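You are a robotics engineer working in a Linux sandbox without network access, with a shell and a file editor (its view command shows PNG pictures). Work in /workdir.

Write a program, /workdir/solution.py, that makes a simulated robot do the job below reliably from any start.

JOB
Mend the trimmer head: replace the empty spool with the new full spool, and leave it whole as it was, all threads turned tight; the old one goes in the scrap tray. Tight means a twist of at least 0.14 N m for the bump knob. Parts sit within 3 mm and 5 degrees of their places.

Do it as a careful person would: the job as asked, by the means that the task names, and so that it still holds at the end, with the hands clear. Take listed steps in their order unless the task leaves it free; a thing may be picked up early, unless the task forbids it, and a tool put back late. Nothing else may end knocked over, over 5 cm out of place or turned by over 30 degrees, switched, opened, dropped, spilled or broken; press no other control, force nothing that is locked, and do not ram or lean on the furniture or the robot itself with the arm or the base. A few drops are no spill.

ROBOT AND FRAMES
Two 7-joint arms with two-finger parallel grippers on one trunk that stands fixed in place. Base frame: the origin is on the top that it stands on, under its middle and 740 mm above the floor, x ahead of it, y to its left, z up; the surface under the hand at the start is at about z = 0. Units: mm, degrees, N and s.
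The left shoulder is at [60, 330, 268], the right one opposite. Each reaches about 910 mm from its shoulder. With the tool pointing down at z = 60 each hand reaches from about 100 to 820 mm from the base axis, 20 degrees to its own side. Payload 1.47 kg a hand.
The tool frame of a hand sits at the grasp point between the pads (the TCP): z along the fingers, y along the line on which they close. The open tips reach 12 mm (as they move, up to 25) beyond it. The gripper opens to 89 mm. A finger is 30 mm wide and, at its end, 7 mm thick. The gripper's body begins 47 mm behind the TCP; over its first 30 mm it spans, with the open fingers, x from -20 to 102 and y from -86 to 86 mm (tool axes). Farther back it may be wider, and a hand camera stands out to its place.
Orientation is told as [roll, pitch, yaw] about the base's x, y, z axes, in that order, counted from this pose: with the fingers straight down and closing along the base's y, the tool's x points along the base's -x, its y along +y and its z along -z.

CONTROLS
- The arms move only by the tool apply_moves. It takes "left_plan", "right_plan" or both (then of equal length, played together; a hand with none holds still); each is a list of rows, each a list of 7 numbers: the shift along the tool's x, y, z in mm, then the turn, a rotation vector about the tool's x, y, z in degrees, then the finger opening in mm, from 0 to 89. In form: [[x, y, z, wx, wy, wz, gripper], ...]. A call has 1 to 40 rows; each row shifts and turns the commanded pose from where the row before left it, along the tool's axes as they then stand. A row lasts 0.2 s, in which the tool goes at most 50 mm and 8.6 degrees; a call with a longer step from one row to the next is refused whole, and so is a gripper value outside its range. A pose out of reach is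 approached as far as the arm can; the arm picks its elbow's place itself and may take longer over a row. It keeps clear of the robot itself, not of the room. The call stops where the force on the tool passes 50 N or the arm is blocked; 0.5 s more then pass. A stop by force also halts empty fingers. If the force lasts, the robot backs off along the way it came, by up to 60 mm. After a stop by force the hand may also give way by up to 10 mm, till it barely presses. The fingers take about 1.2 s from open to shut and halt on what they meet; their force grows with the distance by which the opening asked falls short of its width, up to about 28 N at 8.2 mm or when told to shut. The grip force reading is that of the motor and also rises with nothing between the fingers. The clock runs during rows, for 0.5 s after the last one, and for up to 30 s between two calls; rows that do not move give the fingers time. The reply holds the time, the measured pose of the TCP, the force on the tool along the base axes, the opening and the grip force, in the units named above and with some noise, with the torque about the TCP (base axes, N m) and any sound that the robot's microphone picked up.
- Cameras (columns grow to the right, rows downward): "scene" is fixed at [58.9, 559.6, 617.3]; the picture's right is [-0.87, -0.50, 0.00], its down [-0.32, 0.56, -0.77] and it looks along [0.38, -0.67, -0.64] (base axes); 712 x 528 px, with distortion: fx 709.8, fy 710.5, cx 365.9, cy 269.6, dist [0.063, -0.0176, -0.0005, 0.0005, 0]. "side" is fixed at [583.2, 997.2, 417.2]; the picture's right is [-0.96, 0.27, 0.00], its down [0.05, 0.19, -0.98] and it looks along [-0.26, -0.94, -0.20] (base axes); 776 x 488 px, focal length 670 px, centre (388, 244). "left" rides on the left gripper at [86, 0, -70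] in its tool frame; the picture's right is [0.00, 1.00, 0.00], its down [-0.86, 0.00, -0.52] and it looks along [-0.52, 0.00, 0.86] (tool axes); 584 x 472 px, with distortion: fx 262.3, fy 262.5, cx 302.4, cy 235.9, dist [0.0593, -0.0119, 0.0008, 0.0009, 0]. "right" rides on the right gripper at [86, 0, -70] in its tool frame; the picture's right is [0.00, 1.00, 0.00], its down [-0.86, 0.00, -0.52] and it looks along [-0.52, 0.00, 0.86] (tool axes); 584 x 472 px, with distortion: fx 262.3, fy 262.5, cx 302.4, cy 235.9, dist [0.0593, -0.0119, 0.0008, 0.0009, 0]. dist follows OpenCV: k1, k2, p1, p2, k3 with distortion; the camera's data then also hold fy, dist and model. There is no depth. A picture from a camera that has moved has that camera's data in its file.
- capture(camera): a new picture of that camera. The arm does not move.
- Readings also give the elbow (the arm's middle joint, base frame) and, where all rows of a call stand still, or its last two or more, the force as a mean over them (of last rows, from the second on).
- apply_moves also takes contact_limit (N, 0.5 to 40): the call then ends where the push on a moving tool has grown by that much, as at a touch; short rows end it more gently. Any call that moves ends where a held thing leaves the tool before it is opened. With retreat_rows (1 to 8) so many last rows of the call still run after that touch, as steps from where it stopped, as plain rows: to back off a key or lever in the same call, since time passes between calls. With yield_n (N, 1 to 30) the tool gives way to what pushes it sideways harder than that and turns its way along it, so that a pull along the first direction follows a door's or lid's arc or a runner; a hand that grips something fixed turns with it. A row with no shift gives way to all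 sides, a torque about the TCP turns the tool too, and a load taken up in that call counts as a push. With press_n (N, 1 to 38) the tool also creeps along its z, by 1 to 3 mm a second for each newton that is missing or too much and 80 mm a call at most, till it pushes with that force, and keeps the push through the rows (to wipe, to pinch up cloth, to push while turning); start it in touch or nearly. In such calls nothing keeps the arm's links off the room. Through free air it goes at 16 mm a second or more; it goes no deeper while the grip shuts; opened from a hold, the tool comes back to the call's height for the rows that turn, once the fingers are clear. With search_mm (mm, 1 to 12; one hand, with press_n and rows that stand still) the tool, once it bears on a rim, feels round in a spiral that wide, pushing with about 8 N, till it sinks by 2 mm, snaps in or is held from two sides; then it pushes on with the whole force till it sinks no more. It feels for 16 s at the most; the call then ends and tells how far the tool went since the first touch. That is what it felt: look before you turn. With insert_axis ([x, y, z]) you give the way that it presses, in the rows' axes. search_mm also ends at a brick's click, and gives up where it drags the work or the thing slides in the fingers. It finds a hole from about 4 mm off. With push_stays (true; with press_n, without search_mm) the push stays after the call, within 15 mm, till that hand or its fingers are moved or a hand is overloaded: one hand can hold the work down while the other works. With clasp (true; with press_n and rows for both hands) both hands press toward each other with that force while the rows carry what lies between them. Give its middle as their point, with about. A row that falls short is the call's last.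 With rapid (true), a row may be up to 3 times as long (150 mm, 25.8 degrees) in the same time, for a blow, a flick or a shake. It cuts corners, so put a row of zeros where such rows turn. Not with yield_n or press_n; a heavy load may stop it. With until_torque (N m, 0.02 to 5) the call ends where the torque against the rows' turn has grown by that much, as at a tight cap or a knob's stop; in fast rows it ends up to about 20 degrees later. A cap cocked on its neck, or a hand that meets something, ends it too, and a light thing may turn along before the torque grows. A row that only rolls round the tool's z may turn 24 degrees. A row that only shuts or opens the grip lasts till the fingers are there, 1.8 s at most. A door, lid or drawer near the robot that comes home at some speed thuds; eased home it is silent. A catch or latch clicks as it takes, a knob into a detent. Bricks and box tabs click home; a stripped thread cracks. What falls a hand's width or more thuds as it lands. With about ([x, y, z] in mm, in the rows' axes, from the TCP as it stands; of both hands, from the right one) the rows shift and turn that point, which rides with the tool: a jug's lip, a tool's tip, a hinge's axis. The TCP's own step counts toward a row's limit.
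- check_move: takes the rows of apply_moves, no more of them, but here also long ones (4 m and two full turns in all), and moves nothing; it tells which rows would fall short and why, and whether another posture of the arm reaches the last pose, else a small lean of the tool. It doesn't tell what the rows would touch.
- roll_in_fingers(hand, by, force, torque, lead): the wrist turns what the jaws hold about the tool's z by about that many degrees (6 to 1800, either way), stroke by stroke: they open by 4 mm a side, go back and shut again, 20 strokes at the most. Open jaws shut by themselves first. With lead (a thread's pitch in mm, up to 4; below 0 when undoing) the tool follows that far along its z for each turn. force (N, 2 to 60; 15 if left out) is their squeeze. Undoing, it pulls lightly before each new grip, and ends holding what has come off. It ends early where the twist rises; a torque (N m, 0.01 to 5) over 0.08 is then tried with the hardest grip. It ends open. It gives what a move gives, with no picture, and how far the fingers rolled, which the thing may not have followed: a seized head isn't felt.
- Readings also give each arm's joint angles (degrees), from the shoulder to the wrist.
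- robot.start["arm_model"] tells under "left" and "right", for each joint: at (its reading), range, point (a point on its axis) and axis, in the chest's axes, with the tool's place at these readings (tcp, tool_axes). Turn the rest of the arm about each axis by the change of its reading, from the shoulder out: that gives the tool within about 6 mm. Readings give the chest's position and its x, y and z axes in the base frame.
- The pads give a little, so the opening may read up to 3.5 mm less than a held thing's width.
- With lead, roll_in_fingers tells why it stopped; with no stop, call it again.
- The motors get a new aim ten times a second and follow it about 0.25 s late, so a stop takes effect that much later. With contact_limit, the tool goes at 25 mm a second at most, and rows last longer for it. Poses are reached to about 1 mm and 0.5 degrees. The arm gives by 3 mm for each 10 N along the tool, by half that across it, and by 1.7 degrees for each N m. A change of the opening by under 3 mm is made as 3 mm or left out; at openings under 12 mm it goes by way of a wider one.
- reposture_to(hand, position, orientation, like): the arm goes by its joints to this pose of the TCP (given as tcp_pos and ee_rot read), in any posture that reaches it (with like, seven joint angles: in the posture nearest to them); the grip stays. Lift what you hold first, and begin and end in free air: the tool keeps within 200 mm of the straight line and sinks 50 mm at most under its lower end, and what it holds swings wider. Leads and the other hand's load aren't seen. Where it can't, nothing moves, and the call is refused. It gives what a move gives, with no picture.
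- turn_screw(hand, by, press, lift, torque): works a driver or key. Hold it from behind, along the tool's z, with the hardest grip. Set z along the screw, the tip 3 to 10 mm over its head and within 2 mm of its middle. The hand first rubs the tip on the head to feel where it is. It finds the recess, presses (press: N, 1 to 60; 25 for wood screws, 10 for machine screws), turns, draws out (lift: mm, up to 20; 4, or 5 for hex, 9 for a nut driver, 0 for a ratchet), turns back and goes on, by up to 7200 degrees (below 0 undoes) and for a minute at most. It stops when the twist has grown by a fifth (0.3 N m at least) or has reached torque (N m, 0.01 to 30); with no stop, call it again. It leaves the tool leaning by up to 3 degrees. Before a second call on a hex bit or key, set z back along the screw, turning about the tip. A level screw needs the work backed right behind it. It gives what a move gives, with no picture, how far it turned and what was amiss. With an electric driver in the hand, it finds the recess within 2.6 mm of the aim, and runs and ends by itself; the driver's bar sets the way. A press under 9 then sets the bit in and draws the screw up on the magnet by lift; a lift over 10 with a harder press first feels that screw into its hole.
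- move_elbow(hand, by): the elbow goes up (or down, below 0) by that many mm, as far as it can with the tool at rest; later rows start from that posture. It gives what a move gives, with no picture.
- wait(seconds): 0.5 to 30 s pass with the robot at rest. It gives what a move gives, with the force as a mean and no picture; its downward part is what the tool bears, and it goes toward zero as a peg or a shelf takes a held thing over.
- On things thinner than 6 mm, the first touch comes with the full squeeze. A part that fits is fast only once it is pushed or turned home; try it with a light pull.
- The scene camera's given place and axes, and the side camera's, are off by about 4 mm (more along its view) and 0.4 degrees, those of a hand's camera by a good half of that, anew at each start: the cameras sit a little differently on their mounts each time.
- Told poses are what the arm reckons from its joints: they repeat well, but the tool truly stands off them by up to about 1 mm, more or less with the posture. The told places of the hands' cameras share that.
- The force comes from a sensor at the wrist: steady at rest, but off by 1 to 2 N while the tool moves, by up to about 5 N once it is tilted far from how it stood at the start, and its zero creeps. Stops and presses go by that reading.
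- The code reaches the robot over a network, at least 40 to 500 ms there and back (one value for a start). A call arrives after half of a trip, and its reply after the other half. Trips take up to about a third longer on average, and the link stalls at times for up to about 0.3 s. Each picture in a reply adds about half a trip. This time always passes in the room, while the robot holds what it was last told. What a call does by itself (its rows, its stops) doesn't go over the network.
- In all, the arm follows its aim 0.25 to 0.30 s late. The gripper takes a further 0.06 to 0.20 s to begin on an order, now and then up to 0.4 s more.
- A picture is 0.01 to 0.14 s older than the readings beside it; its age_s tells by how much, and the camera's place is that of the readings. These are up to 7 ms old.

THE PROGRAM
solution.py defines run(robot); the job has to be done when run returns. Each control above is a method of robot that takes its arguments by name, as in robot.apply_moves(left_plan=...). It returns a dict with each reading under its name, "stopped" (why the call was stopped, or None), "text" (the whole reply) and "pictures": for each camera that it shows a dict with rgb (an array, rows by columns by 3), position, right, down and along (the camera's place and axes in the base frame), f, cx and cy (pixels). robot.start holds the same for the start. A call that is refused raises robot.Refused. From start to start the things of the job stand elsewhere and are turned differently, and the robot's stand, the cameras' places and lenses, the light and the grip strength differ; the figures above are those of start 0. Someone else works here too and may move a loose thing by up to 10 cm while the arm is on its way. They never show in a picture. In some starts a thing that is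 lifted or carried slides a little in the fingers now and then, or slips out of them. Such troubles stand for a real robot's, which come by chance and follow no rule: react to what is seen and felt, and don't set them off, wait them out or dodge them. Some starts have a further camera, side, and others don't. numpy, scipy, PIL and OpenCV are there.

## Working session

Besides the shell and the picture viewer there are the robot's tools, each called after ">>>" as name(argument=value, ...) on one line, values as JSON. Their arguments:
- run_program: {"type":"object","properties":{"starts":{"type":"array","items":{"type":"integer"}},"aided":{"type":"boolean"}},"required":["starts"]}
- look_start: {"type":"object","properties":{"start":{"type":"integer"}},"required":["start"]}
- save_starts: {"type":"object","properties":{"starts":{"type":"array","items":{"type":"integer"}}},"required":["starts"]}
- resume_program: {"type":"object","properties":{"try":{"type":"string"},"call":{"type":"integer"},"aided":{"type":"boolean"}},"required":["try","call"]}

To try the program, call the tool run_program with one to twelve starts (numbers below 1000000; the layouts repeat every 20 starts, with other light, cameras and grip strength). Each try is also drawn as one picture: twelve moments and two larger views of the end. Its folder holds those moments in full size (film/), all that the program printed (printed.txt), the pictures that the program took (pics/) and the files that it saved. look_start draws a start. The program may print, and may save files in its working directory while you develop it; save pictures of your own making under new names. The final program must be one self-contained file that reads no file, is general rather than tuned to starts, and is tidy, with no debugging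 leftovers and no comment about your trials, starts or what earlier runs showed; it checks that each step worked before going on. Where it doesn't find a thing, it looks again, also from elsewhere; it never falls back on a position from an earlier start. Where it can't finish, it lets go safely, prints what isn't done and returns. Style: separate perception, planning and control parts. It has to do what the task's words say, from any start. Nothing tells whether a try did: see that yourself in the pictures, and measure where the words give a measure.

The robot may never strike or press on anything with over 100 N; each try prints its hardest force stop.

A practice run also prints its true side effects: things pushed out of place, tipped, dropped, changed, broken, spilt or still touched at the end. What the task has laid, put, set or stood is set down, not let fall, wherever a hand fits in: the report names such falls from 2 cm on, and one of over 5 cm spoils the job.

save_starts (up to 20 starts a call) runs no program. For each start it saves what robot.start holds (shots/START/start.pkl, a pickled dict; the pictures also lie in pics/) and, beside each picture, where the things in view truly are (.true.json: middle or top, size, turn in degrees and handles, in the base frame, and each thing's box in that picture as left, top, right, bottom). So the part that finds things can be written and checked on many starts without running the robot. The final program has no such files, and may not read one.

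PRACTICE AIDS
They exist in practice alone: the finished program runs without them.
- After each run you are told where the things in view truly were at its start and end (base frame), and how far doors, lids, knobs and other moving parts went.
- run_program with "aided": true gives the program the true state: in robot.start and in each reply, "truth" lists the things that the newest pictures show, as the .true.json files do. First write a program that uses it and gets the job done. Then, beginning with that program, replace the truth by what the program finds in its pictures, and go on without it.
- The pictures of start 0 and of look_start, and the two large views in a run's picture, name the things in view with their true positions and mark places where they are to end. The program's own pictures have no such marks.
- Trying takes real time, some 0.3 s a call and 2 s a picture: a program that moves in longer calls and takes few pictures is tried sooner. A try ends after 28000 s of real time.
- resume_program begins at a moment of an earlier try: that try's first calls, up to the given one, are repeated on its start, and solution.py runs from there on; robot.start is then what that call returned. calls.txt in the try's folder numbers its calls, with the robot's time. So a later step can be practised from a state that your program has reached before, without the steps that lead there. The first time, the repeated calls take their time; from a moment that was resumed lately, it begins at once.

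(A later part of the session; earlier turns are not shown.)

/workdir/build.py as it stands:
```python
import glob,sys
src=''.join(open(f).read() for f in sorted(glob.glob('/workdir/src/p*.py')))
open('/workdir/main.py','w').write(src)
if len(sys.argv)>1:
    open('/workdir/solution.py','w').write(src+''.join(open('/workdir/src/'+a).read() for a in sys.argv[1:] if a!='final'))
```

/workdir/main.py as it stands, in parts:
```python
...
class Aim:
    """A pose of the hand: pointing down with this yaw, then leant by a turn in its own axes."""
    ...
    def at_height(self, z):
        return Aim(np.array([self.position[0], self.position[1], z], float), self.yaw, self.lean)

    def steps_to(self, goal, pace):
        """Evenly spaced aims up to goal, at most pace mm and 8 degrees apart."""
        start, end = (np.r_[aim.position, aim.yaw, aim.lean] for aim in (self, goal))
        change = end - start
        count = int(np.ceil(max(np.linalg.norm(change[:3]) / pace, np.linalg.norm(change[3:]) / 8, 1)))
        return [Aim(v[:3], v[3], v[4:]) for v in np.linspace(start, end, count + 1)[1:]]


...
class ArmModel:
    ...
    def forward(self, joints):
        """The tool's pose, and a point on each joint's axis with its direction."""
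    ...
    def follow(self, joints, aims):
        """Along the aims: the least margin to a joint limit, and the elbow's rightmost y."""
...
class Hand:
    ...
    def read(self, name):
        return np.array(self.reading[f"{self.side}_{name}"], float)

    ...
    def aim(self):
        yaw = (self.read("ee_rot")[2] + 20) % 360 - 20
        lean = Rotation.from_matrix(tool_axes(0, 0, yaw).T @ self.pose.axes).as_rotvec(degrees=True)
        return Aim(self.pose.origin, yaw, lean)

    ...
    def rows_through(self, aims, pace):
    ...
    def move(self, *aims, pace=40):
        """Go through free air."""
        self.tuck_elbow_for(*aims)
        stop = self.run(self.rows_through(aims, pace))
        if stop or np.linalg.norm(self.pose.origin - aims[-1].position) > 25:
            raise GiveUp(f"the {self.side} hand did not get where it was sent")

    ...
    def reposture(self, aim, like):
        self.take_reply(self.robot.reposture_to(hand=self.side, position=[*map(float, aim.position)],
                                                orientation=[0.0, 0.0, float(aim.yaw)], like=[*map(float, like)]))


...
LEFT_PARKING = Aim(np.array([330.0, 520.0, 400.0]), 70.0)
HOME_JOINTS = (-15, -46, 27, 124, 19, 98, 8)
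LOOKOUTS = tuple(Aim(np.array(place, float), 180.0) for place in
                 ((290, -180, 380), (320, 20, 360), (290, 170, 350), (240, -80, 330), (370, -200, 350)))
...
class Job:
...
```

```bash
cd /workdir && cut -c1-200 runs/017_start20/log.txt | sed -n '1,24p;62,200p' | cut -c1-190 | grep -v "^$" | awk 'NR<=24 || NR>45'
```

```text
# STEP find the things
1 apply t3.6 r14 [329.0, 519.9, 400.0] [-0.3, 0.1, 70.1] F[0.3, 0.1, -0.7] Tz0.0 w88.7 ey316  
2 repos t8.2 r0 [289.6, -180.2, 380.0] [0.3, 0.1, -179.8] F[0.2, 0.2, 0.5] Tz0.0 w88.7 ey-264 {'position': [290.0, -180.0, 380.0]} 
3 captu pic1 bump[308, -100, 108]t0y-90 spool[308, -100, 81]t0y-90 full[361, 102, 26]t0y-158 scrap[368, -300, 16]t0y-90
4 apply t11.3 r6 [320.9, 21.3, 361.2] [-0.2, 0.0, 179.7] F[0.0, 0.2, 0.1] Tz0.0 w88.7 ey-248  
5 captu pic2 bump[308, -100, 108]t0y-90 spool[308, -100, 81]t0y-90 full[361, 102, 26]t0y-158
# STEP measure the head
6 apply t14.4 r7 [310.2, -95.9, 199.7] [-0.1, 0.0, -124.7] F[0.3, 0.3, 0.3] Tz0.0 w88.7 ey-290  
7 captu pic3 bump[308, -100, 108]t0y-90 spool[308, -100, 81]t0y-90 full[361, 102, 26]t0y-158 scrap[368, -300, 16]t0y-90
8 apply t18.1 r10 [310.3, -94.4, 164.3] [0.2, -0.1, 159.8] F[0.0, 0.4, 0.3] Tz0.0 w88.7 ey-238  
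9 captu pic4 bump[308, -100, 108]t0y-90 spool[308, -100, 81]t0y-90 full[361, 102, 26]t0y-158 scrap[368, -300, 16]t0y-90
10 apply t22.1 r12 [310.4, -93.9, 165.8] [-0.3, -0.1, 69.9] F[0.2, 0.1, 0.1] Tz0.0 w88.7 ey-169  
11 captu pic5 bump[308, -100, 108]t0y-90 spool[308, -100, 81]t0y-90 full[361, 102, 26]t0y-158 scrap[368, -300, 16]t0y-90
# STEP take off the knob
12 apply t24.6 r1 [310.4, -93.9, 165.7] [-0.2, -0.1, 70.0] F[0.3, 0.2, 0.2] Tz0.0 w62.8 ey-169  
13 apply t25.9 r2 [309.2, -99.5, 179.8] [0.2, -0.1, 70.0] F[0.0, 0.2, 0.1] Tz0.0 w62.8 ey-172  
14 apply t29.3 r12 [307.9, -99.4, 123.6] [-0.1, -0.1, 70.0] F[0.2, 0.1, 0.5] Tz0.0 w62.8 ey-164 {'contact_limit': 5.0} 
15 apply t30.5 r1 [307.8, -99.5, 123.4] [-0.2, -0.1, 70.0] F[0.1, 0.0, 0.4] Tz0.0 w62.8 ey-164  
16 apply t31.6 r1 [308.8, -99.9, 123.3] [-0.2, -0.1, 70.0] F[0.0, 0.1, 0.2] Tz0.0 w62.8 ey-164  
17 apply t33.8 r1 [308.4, -99.6, 123.4] [0.3, 0.0, 70.1] F[0.4, 0.0, 0.2] Tz0.01 w49.1 ey-164  
18 apply t37.9 r15 [308.1, -100.1, 124.1] [0.1, -0.2, -109.7] F[-2.1, -0.9, 2.5] Tz-0.02 w49.1 ey-280  
19 apply t40.0 r1 [308.1, -100.1, 124.1] [0.1, -0.2, -109.4] F[-0.1, -0.1, 0.1] Tz0.0 w61.9 ey-281  
20 apply t42.5 r8 [309.1, -99.6, 123.3] [-0.1, 0.1, 69.4] F[0.3, 0.3, 0.3] Tz0.0 w61.9 ey-164  
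21 apply t43.7 r1 [308.1, -99.7, 124.3] [0.4, 0.2, 69.9] F[0.3, 0.4, 0.0] Tz0.0 w61.9 ey-165  
76 apply t156.9 r1 [308.0, -100.3, 122.8] [-0.2, -0.1, -109.7] F[3.9, -3.8, 0.6] Tz-0.04 w48.4 ey-279  
77 apply t158.9 r1 [308.1, -100.3, 122.8] [-0.4, 0.0, -109.6] F[0.5, 0.0, 0.1] Tz-0.01 w62.5 ey-279  
78 apply t161.5 r8 [308.1, -99.7, 123.8] [0.1, -0.1, 69.3] F[0.7, -0.1, 0.4] Tz-0.01 w62.5 ey-163  
79 apply t162.6 r1 [308.9, -99.4, 123.5] [0.2, -0.1, 70.3] F[0.5, 0.1, 0.1] Tz0.0 w62.5 ey-163  
80 apply t164.9 r1 [308.4, -99.5, 123.5] [0.3, -0.1, 70.3] F[0.3, 0.3, 0.4] Tz0.03 w48.4 ey-163  
81 apply t167.7 r9 [308.2, -100.2, 123.8] [-0.2, -0.1, -109.5] F[-1.9, 1.5, 0.2] Tz-0.03 w48.4 ey-279  
82 apply t169.4 r4 [308.1, -100.2, 123.5] [-0.2, -0.2, -109.4] F[7.7, 3.6, -15.9] Tz-0.05 w48.4 ey-279  
# pull -16.10
83 apply t170.6 r1 [308.2, -100.2, 123.4] [-0.4, -0.3, -109.3] F[-9.0, -5.0, 5.5] Tz0.03 w48.4 ey-279  
84 apply t172.6 r1 [308.3, -100.0, 123.4] [-0.3, -0.3, -109.2] F[0.8, 0.2, 0.1] Tz0.0 w62.5 ey-279  
85 apply t175.3 r8 [308.6, -99.3, 124.9] [-0.1, 0.1, 69.6] F[0.7, 0.4, 0.3] Tz-0.02 w62.5 ey-163  
86 apply t176.5 r1 [308.5, -99.5, 123.6] [-0.1, 0.1, 70.1] F[0.5, 0.3, 0.3] Tz0.0 w62.5 ey-163  
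87 apply t178.8 r1 [308.4, -99.7, 123.7] [0.4, 0.1, 70.1] F[0.4, 0.1, 0.3] Tz-0.01 w48.4 ey-163  
88 apply t181.6 r9 [308.5, -100.0, 124.0] [0.0, -0.1, -109.7] F[0.7, 0.1, 0.2] Tz-0.01 w48.4 ey-279  
89 apply t183.3 r4 [308.3, -100.1, 126.9] [0.0, -0.1, -110.0] F[0.5, 0.3, 0.0] Tz0.0 w48.4 ey-279  
# pull -0.20
90 apply t186.1 r9 [308.6, -99.4, 139.5] [0.0, -0.1, -110.0] F[0.3, 0.1, -0.5] Tz0.0 w48.4 ey-280 {'contact_limit': 4} 
91 apply t187.8 r4 [308.2, -100.4, 180.6] [0.0, 0.0, -110.0] F[0.5, 0.2, -0.4] Tz-0.01 w48.4 ey-284  
92 captu pic6 bump[308, -100, 172]t0y85 spool[308, -100, 81]t0y-90 empty[308, -100, 70]t0y-90 full[361, 102, 26]t0y-158 scrap[368, -300, 16]t0y-90
# hold bump knob [ 0.4  0.6 20.3] ax[-3.3  0.4] o1.00 f0.97 s0.88
93 check every row is in reach
94 apply t192.4 r12 [248.4, 43.2, 180.2] [-0.2, -0.2, 159.9] F[0.4, 0.1, -0.1] Tz0.0 w48.4 ey-207  
95 captu pic7 bump[249, 43, 172]t1y-5 spool[308, -100, 81]t0y-90 empty[308, -100, 70]t0y-90 full[361, 102, 26]t0y-158 scrap[368, -300, 16]t0y-90
# hold bump knob [-1.1 -0.2 20.8] ax[-0.1  0.2] o1.00 f0.91 s0.89
96 apply t200.5 r31 [248.5, 43.9, 28.8] [0.2, 0.0, 160.1] F[0.2, 0.2, 0.4] Tz0.0 w48.4 ey-149 {'contact_limit': 5.0} 
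97 apply t202.5 r12 [248.4, 43.8, 23.3] [0.3, -0.1, 160.1] F[0.2, 0.3, 0.2] Tz0.01 w48.4 ey-146 {'contact_limit': 3.5} ["stopped in row 5 (right hand): the force on the tool changed by as mu
98 apply t204.1 r1 [248.4, 43.8, 23.2] [0.3, -0.1, 160.1] F[0.3, 0.2, 0.0] Tz0.0 w67.1 ey-146  
99 apply t206.3 r6 [247.3, 43.0, 180.1] [-0.1, 0.0, 160.1] F[0.4, 0.7, 0.1] Tz0.0 w67.1 ey-211  
100 check every row is in reach
101 apply t207.9 r1 [248.4, 44.0, 179.7] [0.0, -0.1, 160.1] F[0.5, 0.2, 0.1] Tz0.0 w67.1 ey-209  
102 captu pic8 bump[249, 46, 12]t0y-5 spool[308, -100, 81]t0y-90 empty[308, -100, 70]t0y-90 full[361, 102, 26]t0y-158 scrap[368, -300, 16]t0y-90
# STEP take off the cover
103 apply t210.3 r1 [248.8, 44.8, 179.6] [0.0, -0.1, 160.1] F[0.3, 0.1, 0.1] Tz0.0 w70.4 ey-209  
104 apply t212.1 r4 [307.7, -100.2, 180.7] [-0.2, -0.2, 160.1] F[0.4, 0.1, 0.2] Tz-0.01 w70.4 ey-229  
105 apply t213.2 r1 [308.6, -99.9, 144.5] [0.4, 0.2, 159.7] F[0.1, 0.3, 0.5] Tz0.0 w70.4 ey-226  
106 apply t216.0 r9 [309.0, -99.6, 101.3] [-0.1, 0.1, 160.2] F[0.4, 0.1, 0.1] Tz0.0 w70.4 ey-220 {'contact_limit': 5.0} 
107 apply t218.3 r1 [308.9, -99.8, 101.6] [0.0, 0.1, 160.2] F[-0.1, -2.8, 1.0] Tz0.04 w53.6 ey-220  
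108 apply t220.4 r6 [308.4, -99.3, 112.9] [0.0, 0.2, 159.7] F[0.7, -0.1, -0.3] Tz0.0 w53.6 ey-222 {'contact_limit': 20} ['heard: pop']
109 apply t222.7 r6 [308.0, -99.7, 180.5] [-0.1, -0.2, 160.2] F[0.5, 0.2, -0.3] Tz0.0 w53.6 ey-228  
110 captu pic9 bump[249, 46, 12]t0y-5 spool[307, -99, 160]t0y-90 empty[308, -100, 70]t0y-90 full[361, 102, 26]t0y-158 scrap[368, -300, 16]t0y-90
# hold spool cover [-0.6 -0.4 33.9] ax[-0.1  0.3] o0.91 f1.00 s0.81
111 check every row is in reach
112 apply t226.0 r6 [152.7, -100.1, 179.3] [-0.2, 0.1, 129.9] F[0.6, 0.2, 0.3] Tz0.0 w53.6 ey-310  
113 captu pic10 bump[249, 46, 12]t0y-5 spool[152, -99, 159]t0y-120 empty[308, -100, 70]t0y-90 full[361, 102, 26]t0y-158 scrap[368, -300, 16]t0y-90
# hold spool cover [-1.9 -0.3 33.8] ax[ 0.  -0.1] o0.97 f1.00 s0.80
114 apply t233.9 r28 [152.3, -99.8, 39.6] [0.0, 0.1, 130.0] F[0.2, 0.1, -0.2] Tz0.0 w53.6 ey-342 {'contact_limit': 5.0} 
115 apply t236.2 r10 [152.6, -100.1, 33.2] [-0.1, 0.1, 130.0] F[0.4, 0.0, 0.3] Tz0.01 w53.6 ey-336 {'contact_limit': 3.5} ["stopped in row 7 (right hand): the force on the tool changed by as
116 apply t237.8 r1 [152.6, -100.1, 33.2] [-0.1, 0.0, 130.0] F[0.5, 0.0, 0.3] Tz0.0 w70.7 ey-336  
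117 move_ t240.7 r0 [152.1, -100.2, 33.8] [0.2, -0.1, 130.0] F[0.7, 0.1, 0.0] Tz0.0 w70.7 ey-403 {'by': -30} ['right hand out of reach, approached as far as the arm can: row 1']
118 move_ t242.2 r0 [152.1, -100.1, 33.6] [0.2, -0.1, 130.0] F[0.8, -0.1, 0.5] Tz0.0 w70.7 ey-431 {'by': -30} 
119 move_ t243.6 r0 [152.1, -100.1, 33.4] [0.2, -0.1, 130.1] F[0.4, -0.1, 0.3] Tz0.0 w70.7 ey-450 {'by': -30} 
120 move_ t245.0 r0 [152.1, -100.1, 33.5] [0.2, -0.1, 130.0] F[0.5, 0.1, 0.2] Tz0.0 w70.7 ey-462 {'by': -30} 
```

```bash
cd /workdir && awk '/STEP put the empty/{f=1} f' runs/017_start42/log.txt | cut -c1-260 | sed 's/stopped in row/sir/; s/(right hand): the force on the tool changed by.*/touch/; s/contact_limit/cl/'
```

```text
# STEP put the empty spool in the scrap tray
124 apply t233.3 r1 [71.4, 108.0, 180.5] [0.2, 0.1, 160.3] F[-0.5, -0.3, 0.5] Tz-0.01 w59.6 ey-285  
125 apply t235.5 r7 [207.0, -150.3, 179.9] [-0.1, -0.3, 160.4] F[-0.5, 0.2, 0.2] Tz-0.01 w59.6 ey-397  
126 apply t236.5 r1 [208.3, -150.4, 144.0] [0.2, 0.3, 159.7] F[-0.5, -0.1, 0.4] Tz-0.02 w59.6 ey-392  
127 apply t239.3 r10 [207.8, -150.5, 96.3] [0.2, 0.2, 159.7] F[-0.5, -0.2, 0.1] Tz0.01 w59.6 ey-378 {'cl': 5.0} 
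128 apply t240.9 r1 [208.1, -150.2, 96.7] [0.2, -0.1, 159.7] F[-0.4, -0.2, -0.1] Tz0.0 w41.2 ey-378  
129 apply t243.2 r7 [207.6, -150.4, 109.4] [-0.3, 0.1, 160.3] F[-0.8, -0.4, -0.1] Tz-0.01 w41.2 ey-385 {'cl': 20} 
130 apply t245.2 r6 [207.8, -149.9, 180.6] [0.0, 0.0, 159.8] F[-0.6, -0.2, -0.3] Tz0.0 w41.2 ey-396  
131 captu pic12 bump[201, 108, 12]t0y-93 spool[72, 109, 13]t0y-15 empty[208, -149, 153]t0y-90 full[169, 30, 26]t0y129 scrap[268, -350, 16]t0y-90
# hold empty spool [ 1.6  0.  51.9] ax[-0.1 -0. ] o0.93 f0.83 s0.81
132 check every row is in reach
133 apply t248.2 r7 [285.4, -345.2, 180.2] [-0.1, -0.2, 120.1] F[-0.5, 0.2, 0.0] Tz0.0 w41.2 ey-300  
134 captu pic13 bump[201, 108, 12]t0y-93 spool[72, 109, 13]t0y-15 empty[286, -345, 153]t0y-129 full[169, 30, 26]t0y129 scrap[268, -350, 16]t0y-90
# hold empty spool [ 1.5  0.  51.9] ax[0.  0.1] o0.79 f0.85 s0.81
135 apply t254.3 r24 [285.7, -345.0, 62.2] [-0.1, 0.2, 120.2] F[-0.5, -0.3, -0.1] Tz-0.01 w41.2 ey-310 {'cl': 5.0} 
136 apply t256.3 r10 [285.0, -345.9, 57.1] [-0.1, 0.2, 120.2] F[-0.4, -0.3, 0.8] Tz0.0 w41.2 ey-311 {'cl': 3.5} ["sir 6 touch
137 apply t257.7 r1 [285.0, -345.9, 57.1] [-0.1, 0.2, 120.2] F[-0.4, -0.4, 0.5] Tz0.0 w59.1 ey-311  
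138 apply t259.5 r5 [285.0, -345.4, 179.7] [-0.2, 0.3, 120.2] F[-0.4, 0.0, -0.2] Tz-0.01 w59.1 ey-298  
139 captu pic14 bump[201, 108, 12]t0y-93 spool[72, 109, 13]t0y-15 empty[286, -346, 30]t0y-129 full[169, 30, 26]t0y129 scrap[268, -350, 16]t0y-90
# STEP put in the full spool
140 apply t261.0 r1 [285.1, -345.3, 179.6] [-0.1, 0.2, 120.2] F[-0.2, -0.1, 0.0] Tz-0.01 w59.1 ey-298  
141 check every row is in reach
142 apply t263.9 r9 [170.3, 29.0, 180.4] [0.5, 0.0, 159.7] F[-0.9, -0.2, 0.3] Tz-0.01 w59.1 ey-317  
143 captu pic15 bump[201, 108, 12]t0y-93 spool[72, 109, 13]t0y-15 full[169, 30, 26]t0y129 scrap[268, -350, 16]t0y-90
144 check every row is in reach
145 apply t265.7 r1 [169.5, 29.8, 179.9] [-0.2, 0.1, 160.2] F[-0.6, -0.1, 0.4] Tz0.0 w59.1 ey-318  
146 apply t270.3 r19 [169.1, 30.3, 85.7] [-0.2, -0.4, 159.7] F[-0.6, -0.3, 0.4] Tz0.0 w59.1 ey-286 {'cl': 5.0} 
147 captu pic16 bump[201, 108, 12]t0y-93 spool[72, 109, 13]t0y-15 full[169, 30, 26]t0y129 scrap[268, -350, 16]t0y-90
148 apply t271.8 r1 [170.0, 29.8, 84.6] [-0.1, 0.1, 160.2] F[-0.4, -0.5, 0.2] Tz0.0 w59.1 ey-285  
149 apply t272.8 r1 [168.9, 30.1, 85.9] [-0.1, 0.1, 160.2] F[-0.6, -0.4, 0.0] Tz0.0 w59.1 ey-286  
150 apply t275.1 r7 [169.9, 29.3, 52.6] [0.4, 0.0, 159.7] F[-0.2, -0.4, 0.2] Tz0.0 w59.1 ey-277 {'cl': 5.0} 
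151 apply t277.3 r1 [169.7, 29.7, 52.8] [0.4, 0.0, 159.7] F[-0.7, -0.2, 0.2] Tz0.01 w42.0 ey-277  
152 apply t278.5 r2 [169.5, 29.2, 68.6] [0.4, 0.0, 159.7] F[-0.3, -0.3, -0.9] Tz0.0 w42.0 ey-280  
153 captu pic17 bump[201, 108, 12]t0y-93 spool[72, 109, 13]t0y-15 full[169, 30, 41]t0y129 scrap[268, -350, 16]t0y-90
# hold full spool [ 0.6 -0.4 52. ] ax[0.1 0.2] o0.98 f0.75 s0.80
154 apply t282.0 r11 [208.1, -150.8, 179.1] [0.0, -0.2, 159.8] F[-0.6, -0.1, -0.6] Tz0.0 w42.0 ey-388  
155 captu pic18 bump[201, 108, 12]t0y-93 spool[72, 109, 13]t0y-15 empty[286, -346, 30]t0y-129 full[208, -150, 152]t0y129 scrap[268, -350, 16]t0y-90
# hold full spool [ 1.  -0.7 52.6] ax[-0.4  0.3] o0.93 f0.78 s0.81
156 apply t283.5 r1 [207.6, -150.4, 167.1] [-0.4, 0.0, 160.4] F[-0.5, -0.5, -0.8] Tz0.0 w42.0 ey-389  
157 apply t285.5 r13 [207.8, -150.0, 145.6] [-0.4, 0.1, 160.3] F[-0.4, -0.4, -0.8] Tz0.0 w42.0 ey-387 {'cl': 5.0} ["sir 6 touch
158 apply t286.9 r3 [207.9, -150.3, 141.2] [-0.3, 0.1, 160.3] F[-0.4, -0.2, -0.6] Tz0.0 w42.0 ey-386 {'press_n': 5} 
159 apply t288.4 r3 [208.0, -150.4, 135.0] [-0.2, 0.1, 160.3] F[-0.6, -0.6, -0.5] Tz0.0 w42.0 ey-385 {'press_n': 5} 
160 apply t289.8 r3 [208.0, -150.4, 129.5] [-0.3, 0.0, 160.3] F[-0.4, -0.4, -0.5] Tz0.0 w42.0 ey-384 {'press_n': 5} 
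161 apply t291.2 r3 [208.3, -150.5, 179.1] [0.2, 0.0, 159.8] F[-0.4, -0.4, -0.8] Tz-0.01 w42.0 ey-388  
162 captu pic19 bump[201, 108, 12]t0y-93 spool[72, 109, 13]t0y-15 empty[286, -346, 30]t0y-129 full[208, -149, 152]t0y129 scrap[268, -350, 16]t0y-90
# hold full spool [ 0.8 -0.8 51.9] ax[0.  0.3] o0.90 f0.77 s0.81
163 apply t292.7 r1 [206.9, -149.8, 167.9] [0.2, 0.0, 159.9] F[-0.3, 0.0, -0.6] Tz0.01 w42.0 ey-388  
164 apply t293.7 r1 [208.6, -149.6, 167.9] [-0.3, 0.2, 159.9] F[-0.6, -0.3, -0.7] Tz-0.01 w42.0 ey-388  
165 apply t294.7 r1 [207.5, -150.7, 167.9] [0.1, 0.0, 160.4] F[-0.3, -0.5, -0.7] Tz0.0 w42.0 ey-388  
166 apply t298.1 r13 [207.1, -150.9, 104.0] [-0.1, 0.1, 159.9] F[-0.5, -0.1, -0.5] Tz0.0 w42.0 ey-377 {'cl': 5.0} 
167 apply t300.4 r11 [207.9, -150.4, 97.0] [-0.1, 0.0, 159.8] F[-0.6, 0.0, 0.4] Tz0.0 w42.0 ey-373 {'cl': 3.5} ["sir 7 touch
168 apply t301.8 r1 [207.9, -150.4, 97.0] [-0.1, 0.0, 159.8] F[-0.3, -0.2, 0.4] Tz0.0 w59.1 ey-373  
169 apply t303.2 r3 [207.9, -150.6, 179.8] [-0.2, 0.0, 159.8] F[-0.5, -0.1, -0.2] Tz0.0 w59.1 ey-390  
170 captu pic20 bump[201, 108, 12]t0y-93 spool[72, 109, 13]t0y-15 empty[286, -346, 30]t0y-129 full[208, -150, 70]t0y129 scrap[268, -350, 16]t0y-90
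# spool height 38.41
# STEP snap on the cover
171 apply t305.1 r1 [207.9, -150.4, 179.8] [-0.1, 0.0, 159.8] F[-0.3, -0.3, -0.1] Tz0.0 w70.0 ey-389  
172 check every row is in reach
173 apply t307.8 r7 [71.6, 108.7, 180.7] [0.2, -0.1, 159.8] F[-0.8, -0.5, 0.0] Tz0.0 w70.0 ey-284  
174 captu pic21 bump[201, 108, 12]t0y-93 spool[72, 109, 13]t0y-15 full[208, -150, 70]t0y129
175 check every row is in reach
176 apply t311.4 r10 [73.6, 108.5, 179.4] [-0.1, -0.2, -124.6] F[-0.1, -0.2, 0.1] Tz0.0 w70.0 ey-289  
177 apply t317.0 r24 [73.5, 108.5, 62.1] [0.1, 0.1, -125.2] F[-0.5, -0.1, 0.2] Tz0.01 w70.0 ey-229 {'cl': 5.0} 
178 captu pic22 bump[201, 108, 12]t0y-93 spool[72, 109, 13]t0y-15 full[208, -150, 70]t0y129
179 apply t318.5 r1 [72.8, 109.1, 60.8] [0.0, 0.2, -125.2] F[-0.3, -0.4, 0.2] Tz0.01 w70.0 ey-227  
180 apply t319.5 r1 [72.1, 108.0, 60.6] [0.1, 0.2, -124.7] F[-0.3, -0.2, -0.2] Tz0.0 w70.0 ey-228  
181 apply t321.5 r6 [72.7, 108.8, 34.2] [-0.4, -0.4, -125.3] F[-0.4, 0.0, 0.2] Tz0.0 w70.0 ey-210 {'cl': 5.0} 
182 apply t323.6 r1 [72.6, 108.6, 34.3] [-0.4, -0.3, -125.2] F[-0.4, 0.0, 0.5] Tz0.0 w53.5 ey-211  
183 apply t324.9 r2 [72.9, 108.3, 48.5] [-0.4, -0.4, -125.2] F[-0.4, -0.2, -0.6] Tz-0.02 w53.5 ey-220  
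184 captu pic23 bump[201, 108, 12]t0y-93 spool[72, 109, 27]t0y-15 full[208, -150, 70]t0y129
# hold spool cover [ 0.   0.1 34.6] ax[-0.5 -0.5] o0.94 f1.00 s0.82
185 apply t329.1 r15 [207.0, -150.0, 180.4] [-0.1, 0.1, 159.8] F[-0.5, -0.2, -0.5] Tz-0.01 w53.5 ey-359  
186 captu pic24 bump[201, 108, 12]t0y-93 spool[207, -150, 159]t1y-90 empty[286, -346, 30]t0y-129 full[208, -150, 70]t0y129 scrap[268, -350, 16]t0y-90
# hold spool cover [ 0.4  0.  34.8] ax[-0.2 -0.4] o0.97 f0.99 s0.82
187 apply t330.8 r2 [208.4, -150.7, 149.0] [0.1, 0.1, 160.3] F[-0.2, -0.4, -0.4] Tz-0.01 w53.5 ey-358  
188 apply t331.9 r1 [207.5, -149.5, 149.2] [0.0, 0.1, 159.8] F[-0.5, -0.1, -0.3] Tz0.0 w53.5 ey-358  
189 apply t332.9 r1 [208.3, -150.4, 149.2] [-0.1, -0.4, 160.3] F[-0.2, -0.3, -0.3] Tz-0.01 w53.5 ey-358  
190 apply t335.3 r8 [207.9, -150.9, 111.0] [-0.3, 0.3, 159.8] F[-0.3, -0.1, -0.3] Tz0.0 w53.5 ey-355 {'cl': 5.0} 
191 apply t337.6 r11 [208.1, -150.5, 103.9] [0.1, 0.1, 159.8] F[-0.6, -0.6, 0.8] Tz0.01 w53.5 ey-351 {'cl': 3.5} ["sir 8 touch
192 apply t339.0 r1 [208.1, -150.5, 103.8] [0.1, 0.1, 159.8] F[-0.2, -0.1, 0.2] Tz0.0 w69.7 ey-351  
193 apply t341.3 r9 [208.4, -150.0, 97.2] [0.1, 0.0, 160.3] F[0.0, -0.4, 0.6] Tz-0.01 w69.7 ey-349 {'cl': 3} ["sir 7 touch
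# cover touch 1.60
194 apply t344.2 r8 [208.8, -148.3, 94.5] [0.8, 0.1, 160.2] F[-4.1, -3.9, 25.1] Tz-0.08 w72.5 ey-345 {'press_n': 20} ['heard: snap']
195 apply t345.4 r3 [208.9, -148.0, 96.6] [0.3, -0.1, 160.2] F[-0.7, -1.3, 3.3] Tz-0.03 w66.9 ey-347  ['sir 2 (right hand): the held thing left the tool; the commanded pose is now the measured one']
```

```bash
cd /workdir && cat > src/probe.py <<'E'

def run(robot):
    job=Job(robot); h=job.hand
    job.left.move(LEFT_PARKING); h.reposture(LOOKOUTS[0],HOME_JOINTS)
    H=Aim(np.array([258,-50,200.]),160.)
    h.move(H); q0=h.read('joint angles'); print(q0,h.read('elbow'))
    def go(goal):
        out=[]
        for a in h.aim.steps_to(goal,35)[::-3][::-1]:
            q=h.read('joint angles'); pred=h.model.follow(q,[a0 for a0 in h.aim.steps_to(a,20)])
            j=q.copy()
            for a0 in h.aim.steps_to(a,20):
                for _ in range(2):
                    t,P,A=h.model.forward(j); g=a0.pose
                    j=j+np.degrees(np.linalg.pinv(np.vstack([np.cross(A,t.origin-P).T/1000,A.T]))@np.r_[(g.origin-t.origin)/1000,cv2.Rodrigues(g.axes@t.axes.T)[0].ravel()])
            h.run(h.rows_through([a],35)); e=h.read('elbow')
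            out.append(f"{e[1]:.0f}({e[1]-h.model.forward(j)[1][3,1]:+.0f}){'!' if 'out of reach' in h.reading['text'] else ''}")
            if e[1]<-440: raise SystemExit('elbow')
        return ' '.join(out)
    for xy,yaw in (((86,112),175),((86,112),115),((166,28),160),((136,60),205),((152,-100),130),((179,184),130),((120,200),160)):
        a=Aim(np.array([*xy,200.]),float(yaw))
        print(xy,yaw,go(a),'| dn',go(a.at_height(55)),h.read('joint angles').round(),h.read('elbow').round(),'| up',go(a),'| back',go(H))
        h.reposture(H,q0); print('    rep',h.reading['clock'],h.read('elbow')[1],end='')
E
python3 build.py probe.py
```

```text
(no output)
```

>>> run_program(starts=[47], aided=true)

```text
start 47: the program ran to its end; ended at 98 s after 73 calls; force stops 0; side effects: none; picture: runs/018_start47/film.png
truly, at the start (base frame, mm): full spool middle [291.0, 81.0, 26.0], turned 169.0 degrees; spool cover middle [308.0, -150.0, 81.0], turned -90.0 degrees; bump knob middle [308.0, -150.0, 108.0], turned -90.0 degrees; scrap top [368.0, -350.0, 4.0], turned -90.0 degrees; scrap tray middle [368.0, -350.0, 16.0], turned -90.0 degrees; trimmer head leaflet middle [609.0, -234.0, 133.0], turned -95.0 degrees; air filter pod middle [404.0, 235.0, 28.0], turned -90.0 degrees; carburetor middle [322.0, 229.0, 32.0], turned -90.0 degrees; plug cap middle [320.0, 277.0, 30.0], turned -90.0 degrees; reed block middle [404.0, 317.0, 28.0], turned -90.0 degrees; small spark plug middle [320.0, 321.0, 39.0], turned -90.0 degrees
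truly, at the end (base frame, mm): full spool middle [291.0, 81.0, 26.0], turned 169.0 degrees; spool cover middle [308.0, -150.0, 81.0], turned -90.0 degrees; bump knob middle [308.0, -150.0, 108.0], turned -90.0 degrees; scrap top [368.0, -350.0, 4.0], turned -90.0 degrees; cap nut middle [272.0, 221.0, 20.0], turned -90.0 degrees; carburetor middle [322.0, 229.0, 32.0], turned -90.0 degrees; cap nut middle [272.0, 257.0, 20.0], turned -90.0 degrees; air filter pod middle [404.0, 235.0, 28.0], turned -90.0 degrees; plug cap middle [320.0, 277.0, 30.0], turned -90.0 degrees; scrap tray middle [368.0, -350.0, 16.0], turned -90.0 degrees; cap nut middle [272.0, 293.0, 20.0], turned -90.0 degrees; trimmer head leaflet middle [609.0, -234.0, 133.0], turned -95.0 degrees; small spark plug middle [320.0, 321.0, 39.0], turned -90.0 degrees; finned head middle [443.0, 435.0, 12.0], turned 0.0 degrees; engine leaflet middle [617.0, 510.0, 133.0], turned -90.0 degrees; reed block middle [404.0, 317.0, 28.0], turned -90.0 degrees
[-14.4 -48.6  58.2 141.3  41.6  74.4  38.9] [-124.2 -237.   483.2]
(86, 112) 175 -245(-1) -255(+0) -246(-0) | dn -239(-4) -211(-3) [-24. -35. 110. 131.  48.  47.  58.] [ -88. -211.  497.] | up -241(+0) -267(+5)! | back -278(+0) -295(-1) -288(+2)
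    rep 23.1 -243.0(86, 112) 115 -246(-2) -241(+1) -240(-13) | dn -239(-9) -211(-3) [-24. -35. 109. 131.  48.  47. 118.] [ -89. -211.  497.] | up -242(-1) -271(+1) | back -285(-1) -311(-1) -319(+0)
    rep 37.9 -243.1(166, 28) 160 -250(-1) -260(+1) | dn -249(+1) -215(+0) [-17. -48.  92. 143.  63.  57.  49.] [-135. -215.  461.] | up -243(-2) -263(+0) | back -259(+2) -245(+0)
    rep 48.6 -245.2(136, 60) 205 -271(-0) -279(+1) | dn -264(+1) -222(+1) [-19. -37.  99. 140.  53.  48.  16.] [ -96. -222.  497.] | up -257(-3) -282(-0) | back -271(+2) -248(-3)
    rep 60.1 -244.9(152, -100) 130 -258(-1) -312(-1) | dn -314(+2) -353(-52) [ 27. -33.  53. 170.  42.  39.  90.] [ -76. -353.  532.] | up -393(-2) -407(-0) | back -386(+1) -338(+0)
    rep 72.2 -243.9(179, 184) 130 -228(+0) -193(+0) -159(-10) | dn -154(-7) -131(-5) [-50. -44. 120. 111.  47.  54.  96.] [ -46. -131.  462.] | up -153(+0) -179(+0) | back -228(-1) -277(+0) -302(+0)
    rep 86.6 -244.0(120, 200) 160 -234(+1) -208(+0) -184(-17)! | dn -185(-18)! -185(-49)! [-28. -46.  90. 109.  47.  77.  68.] [-100. -185.  473.] | up -185(-17)! | back -212(-1) -237(+1) -247(-0)
    rep 98.3 -244.0
```

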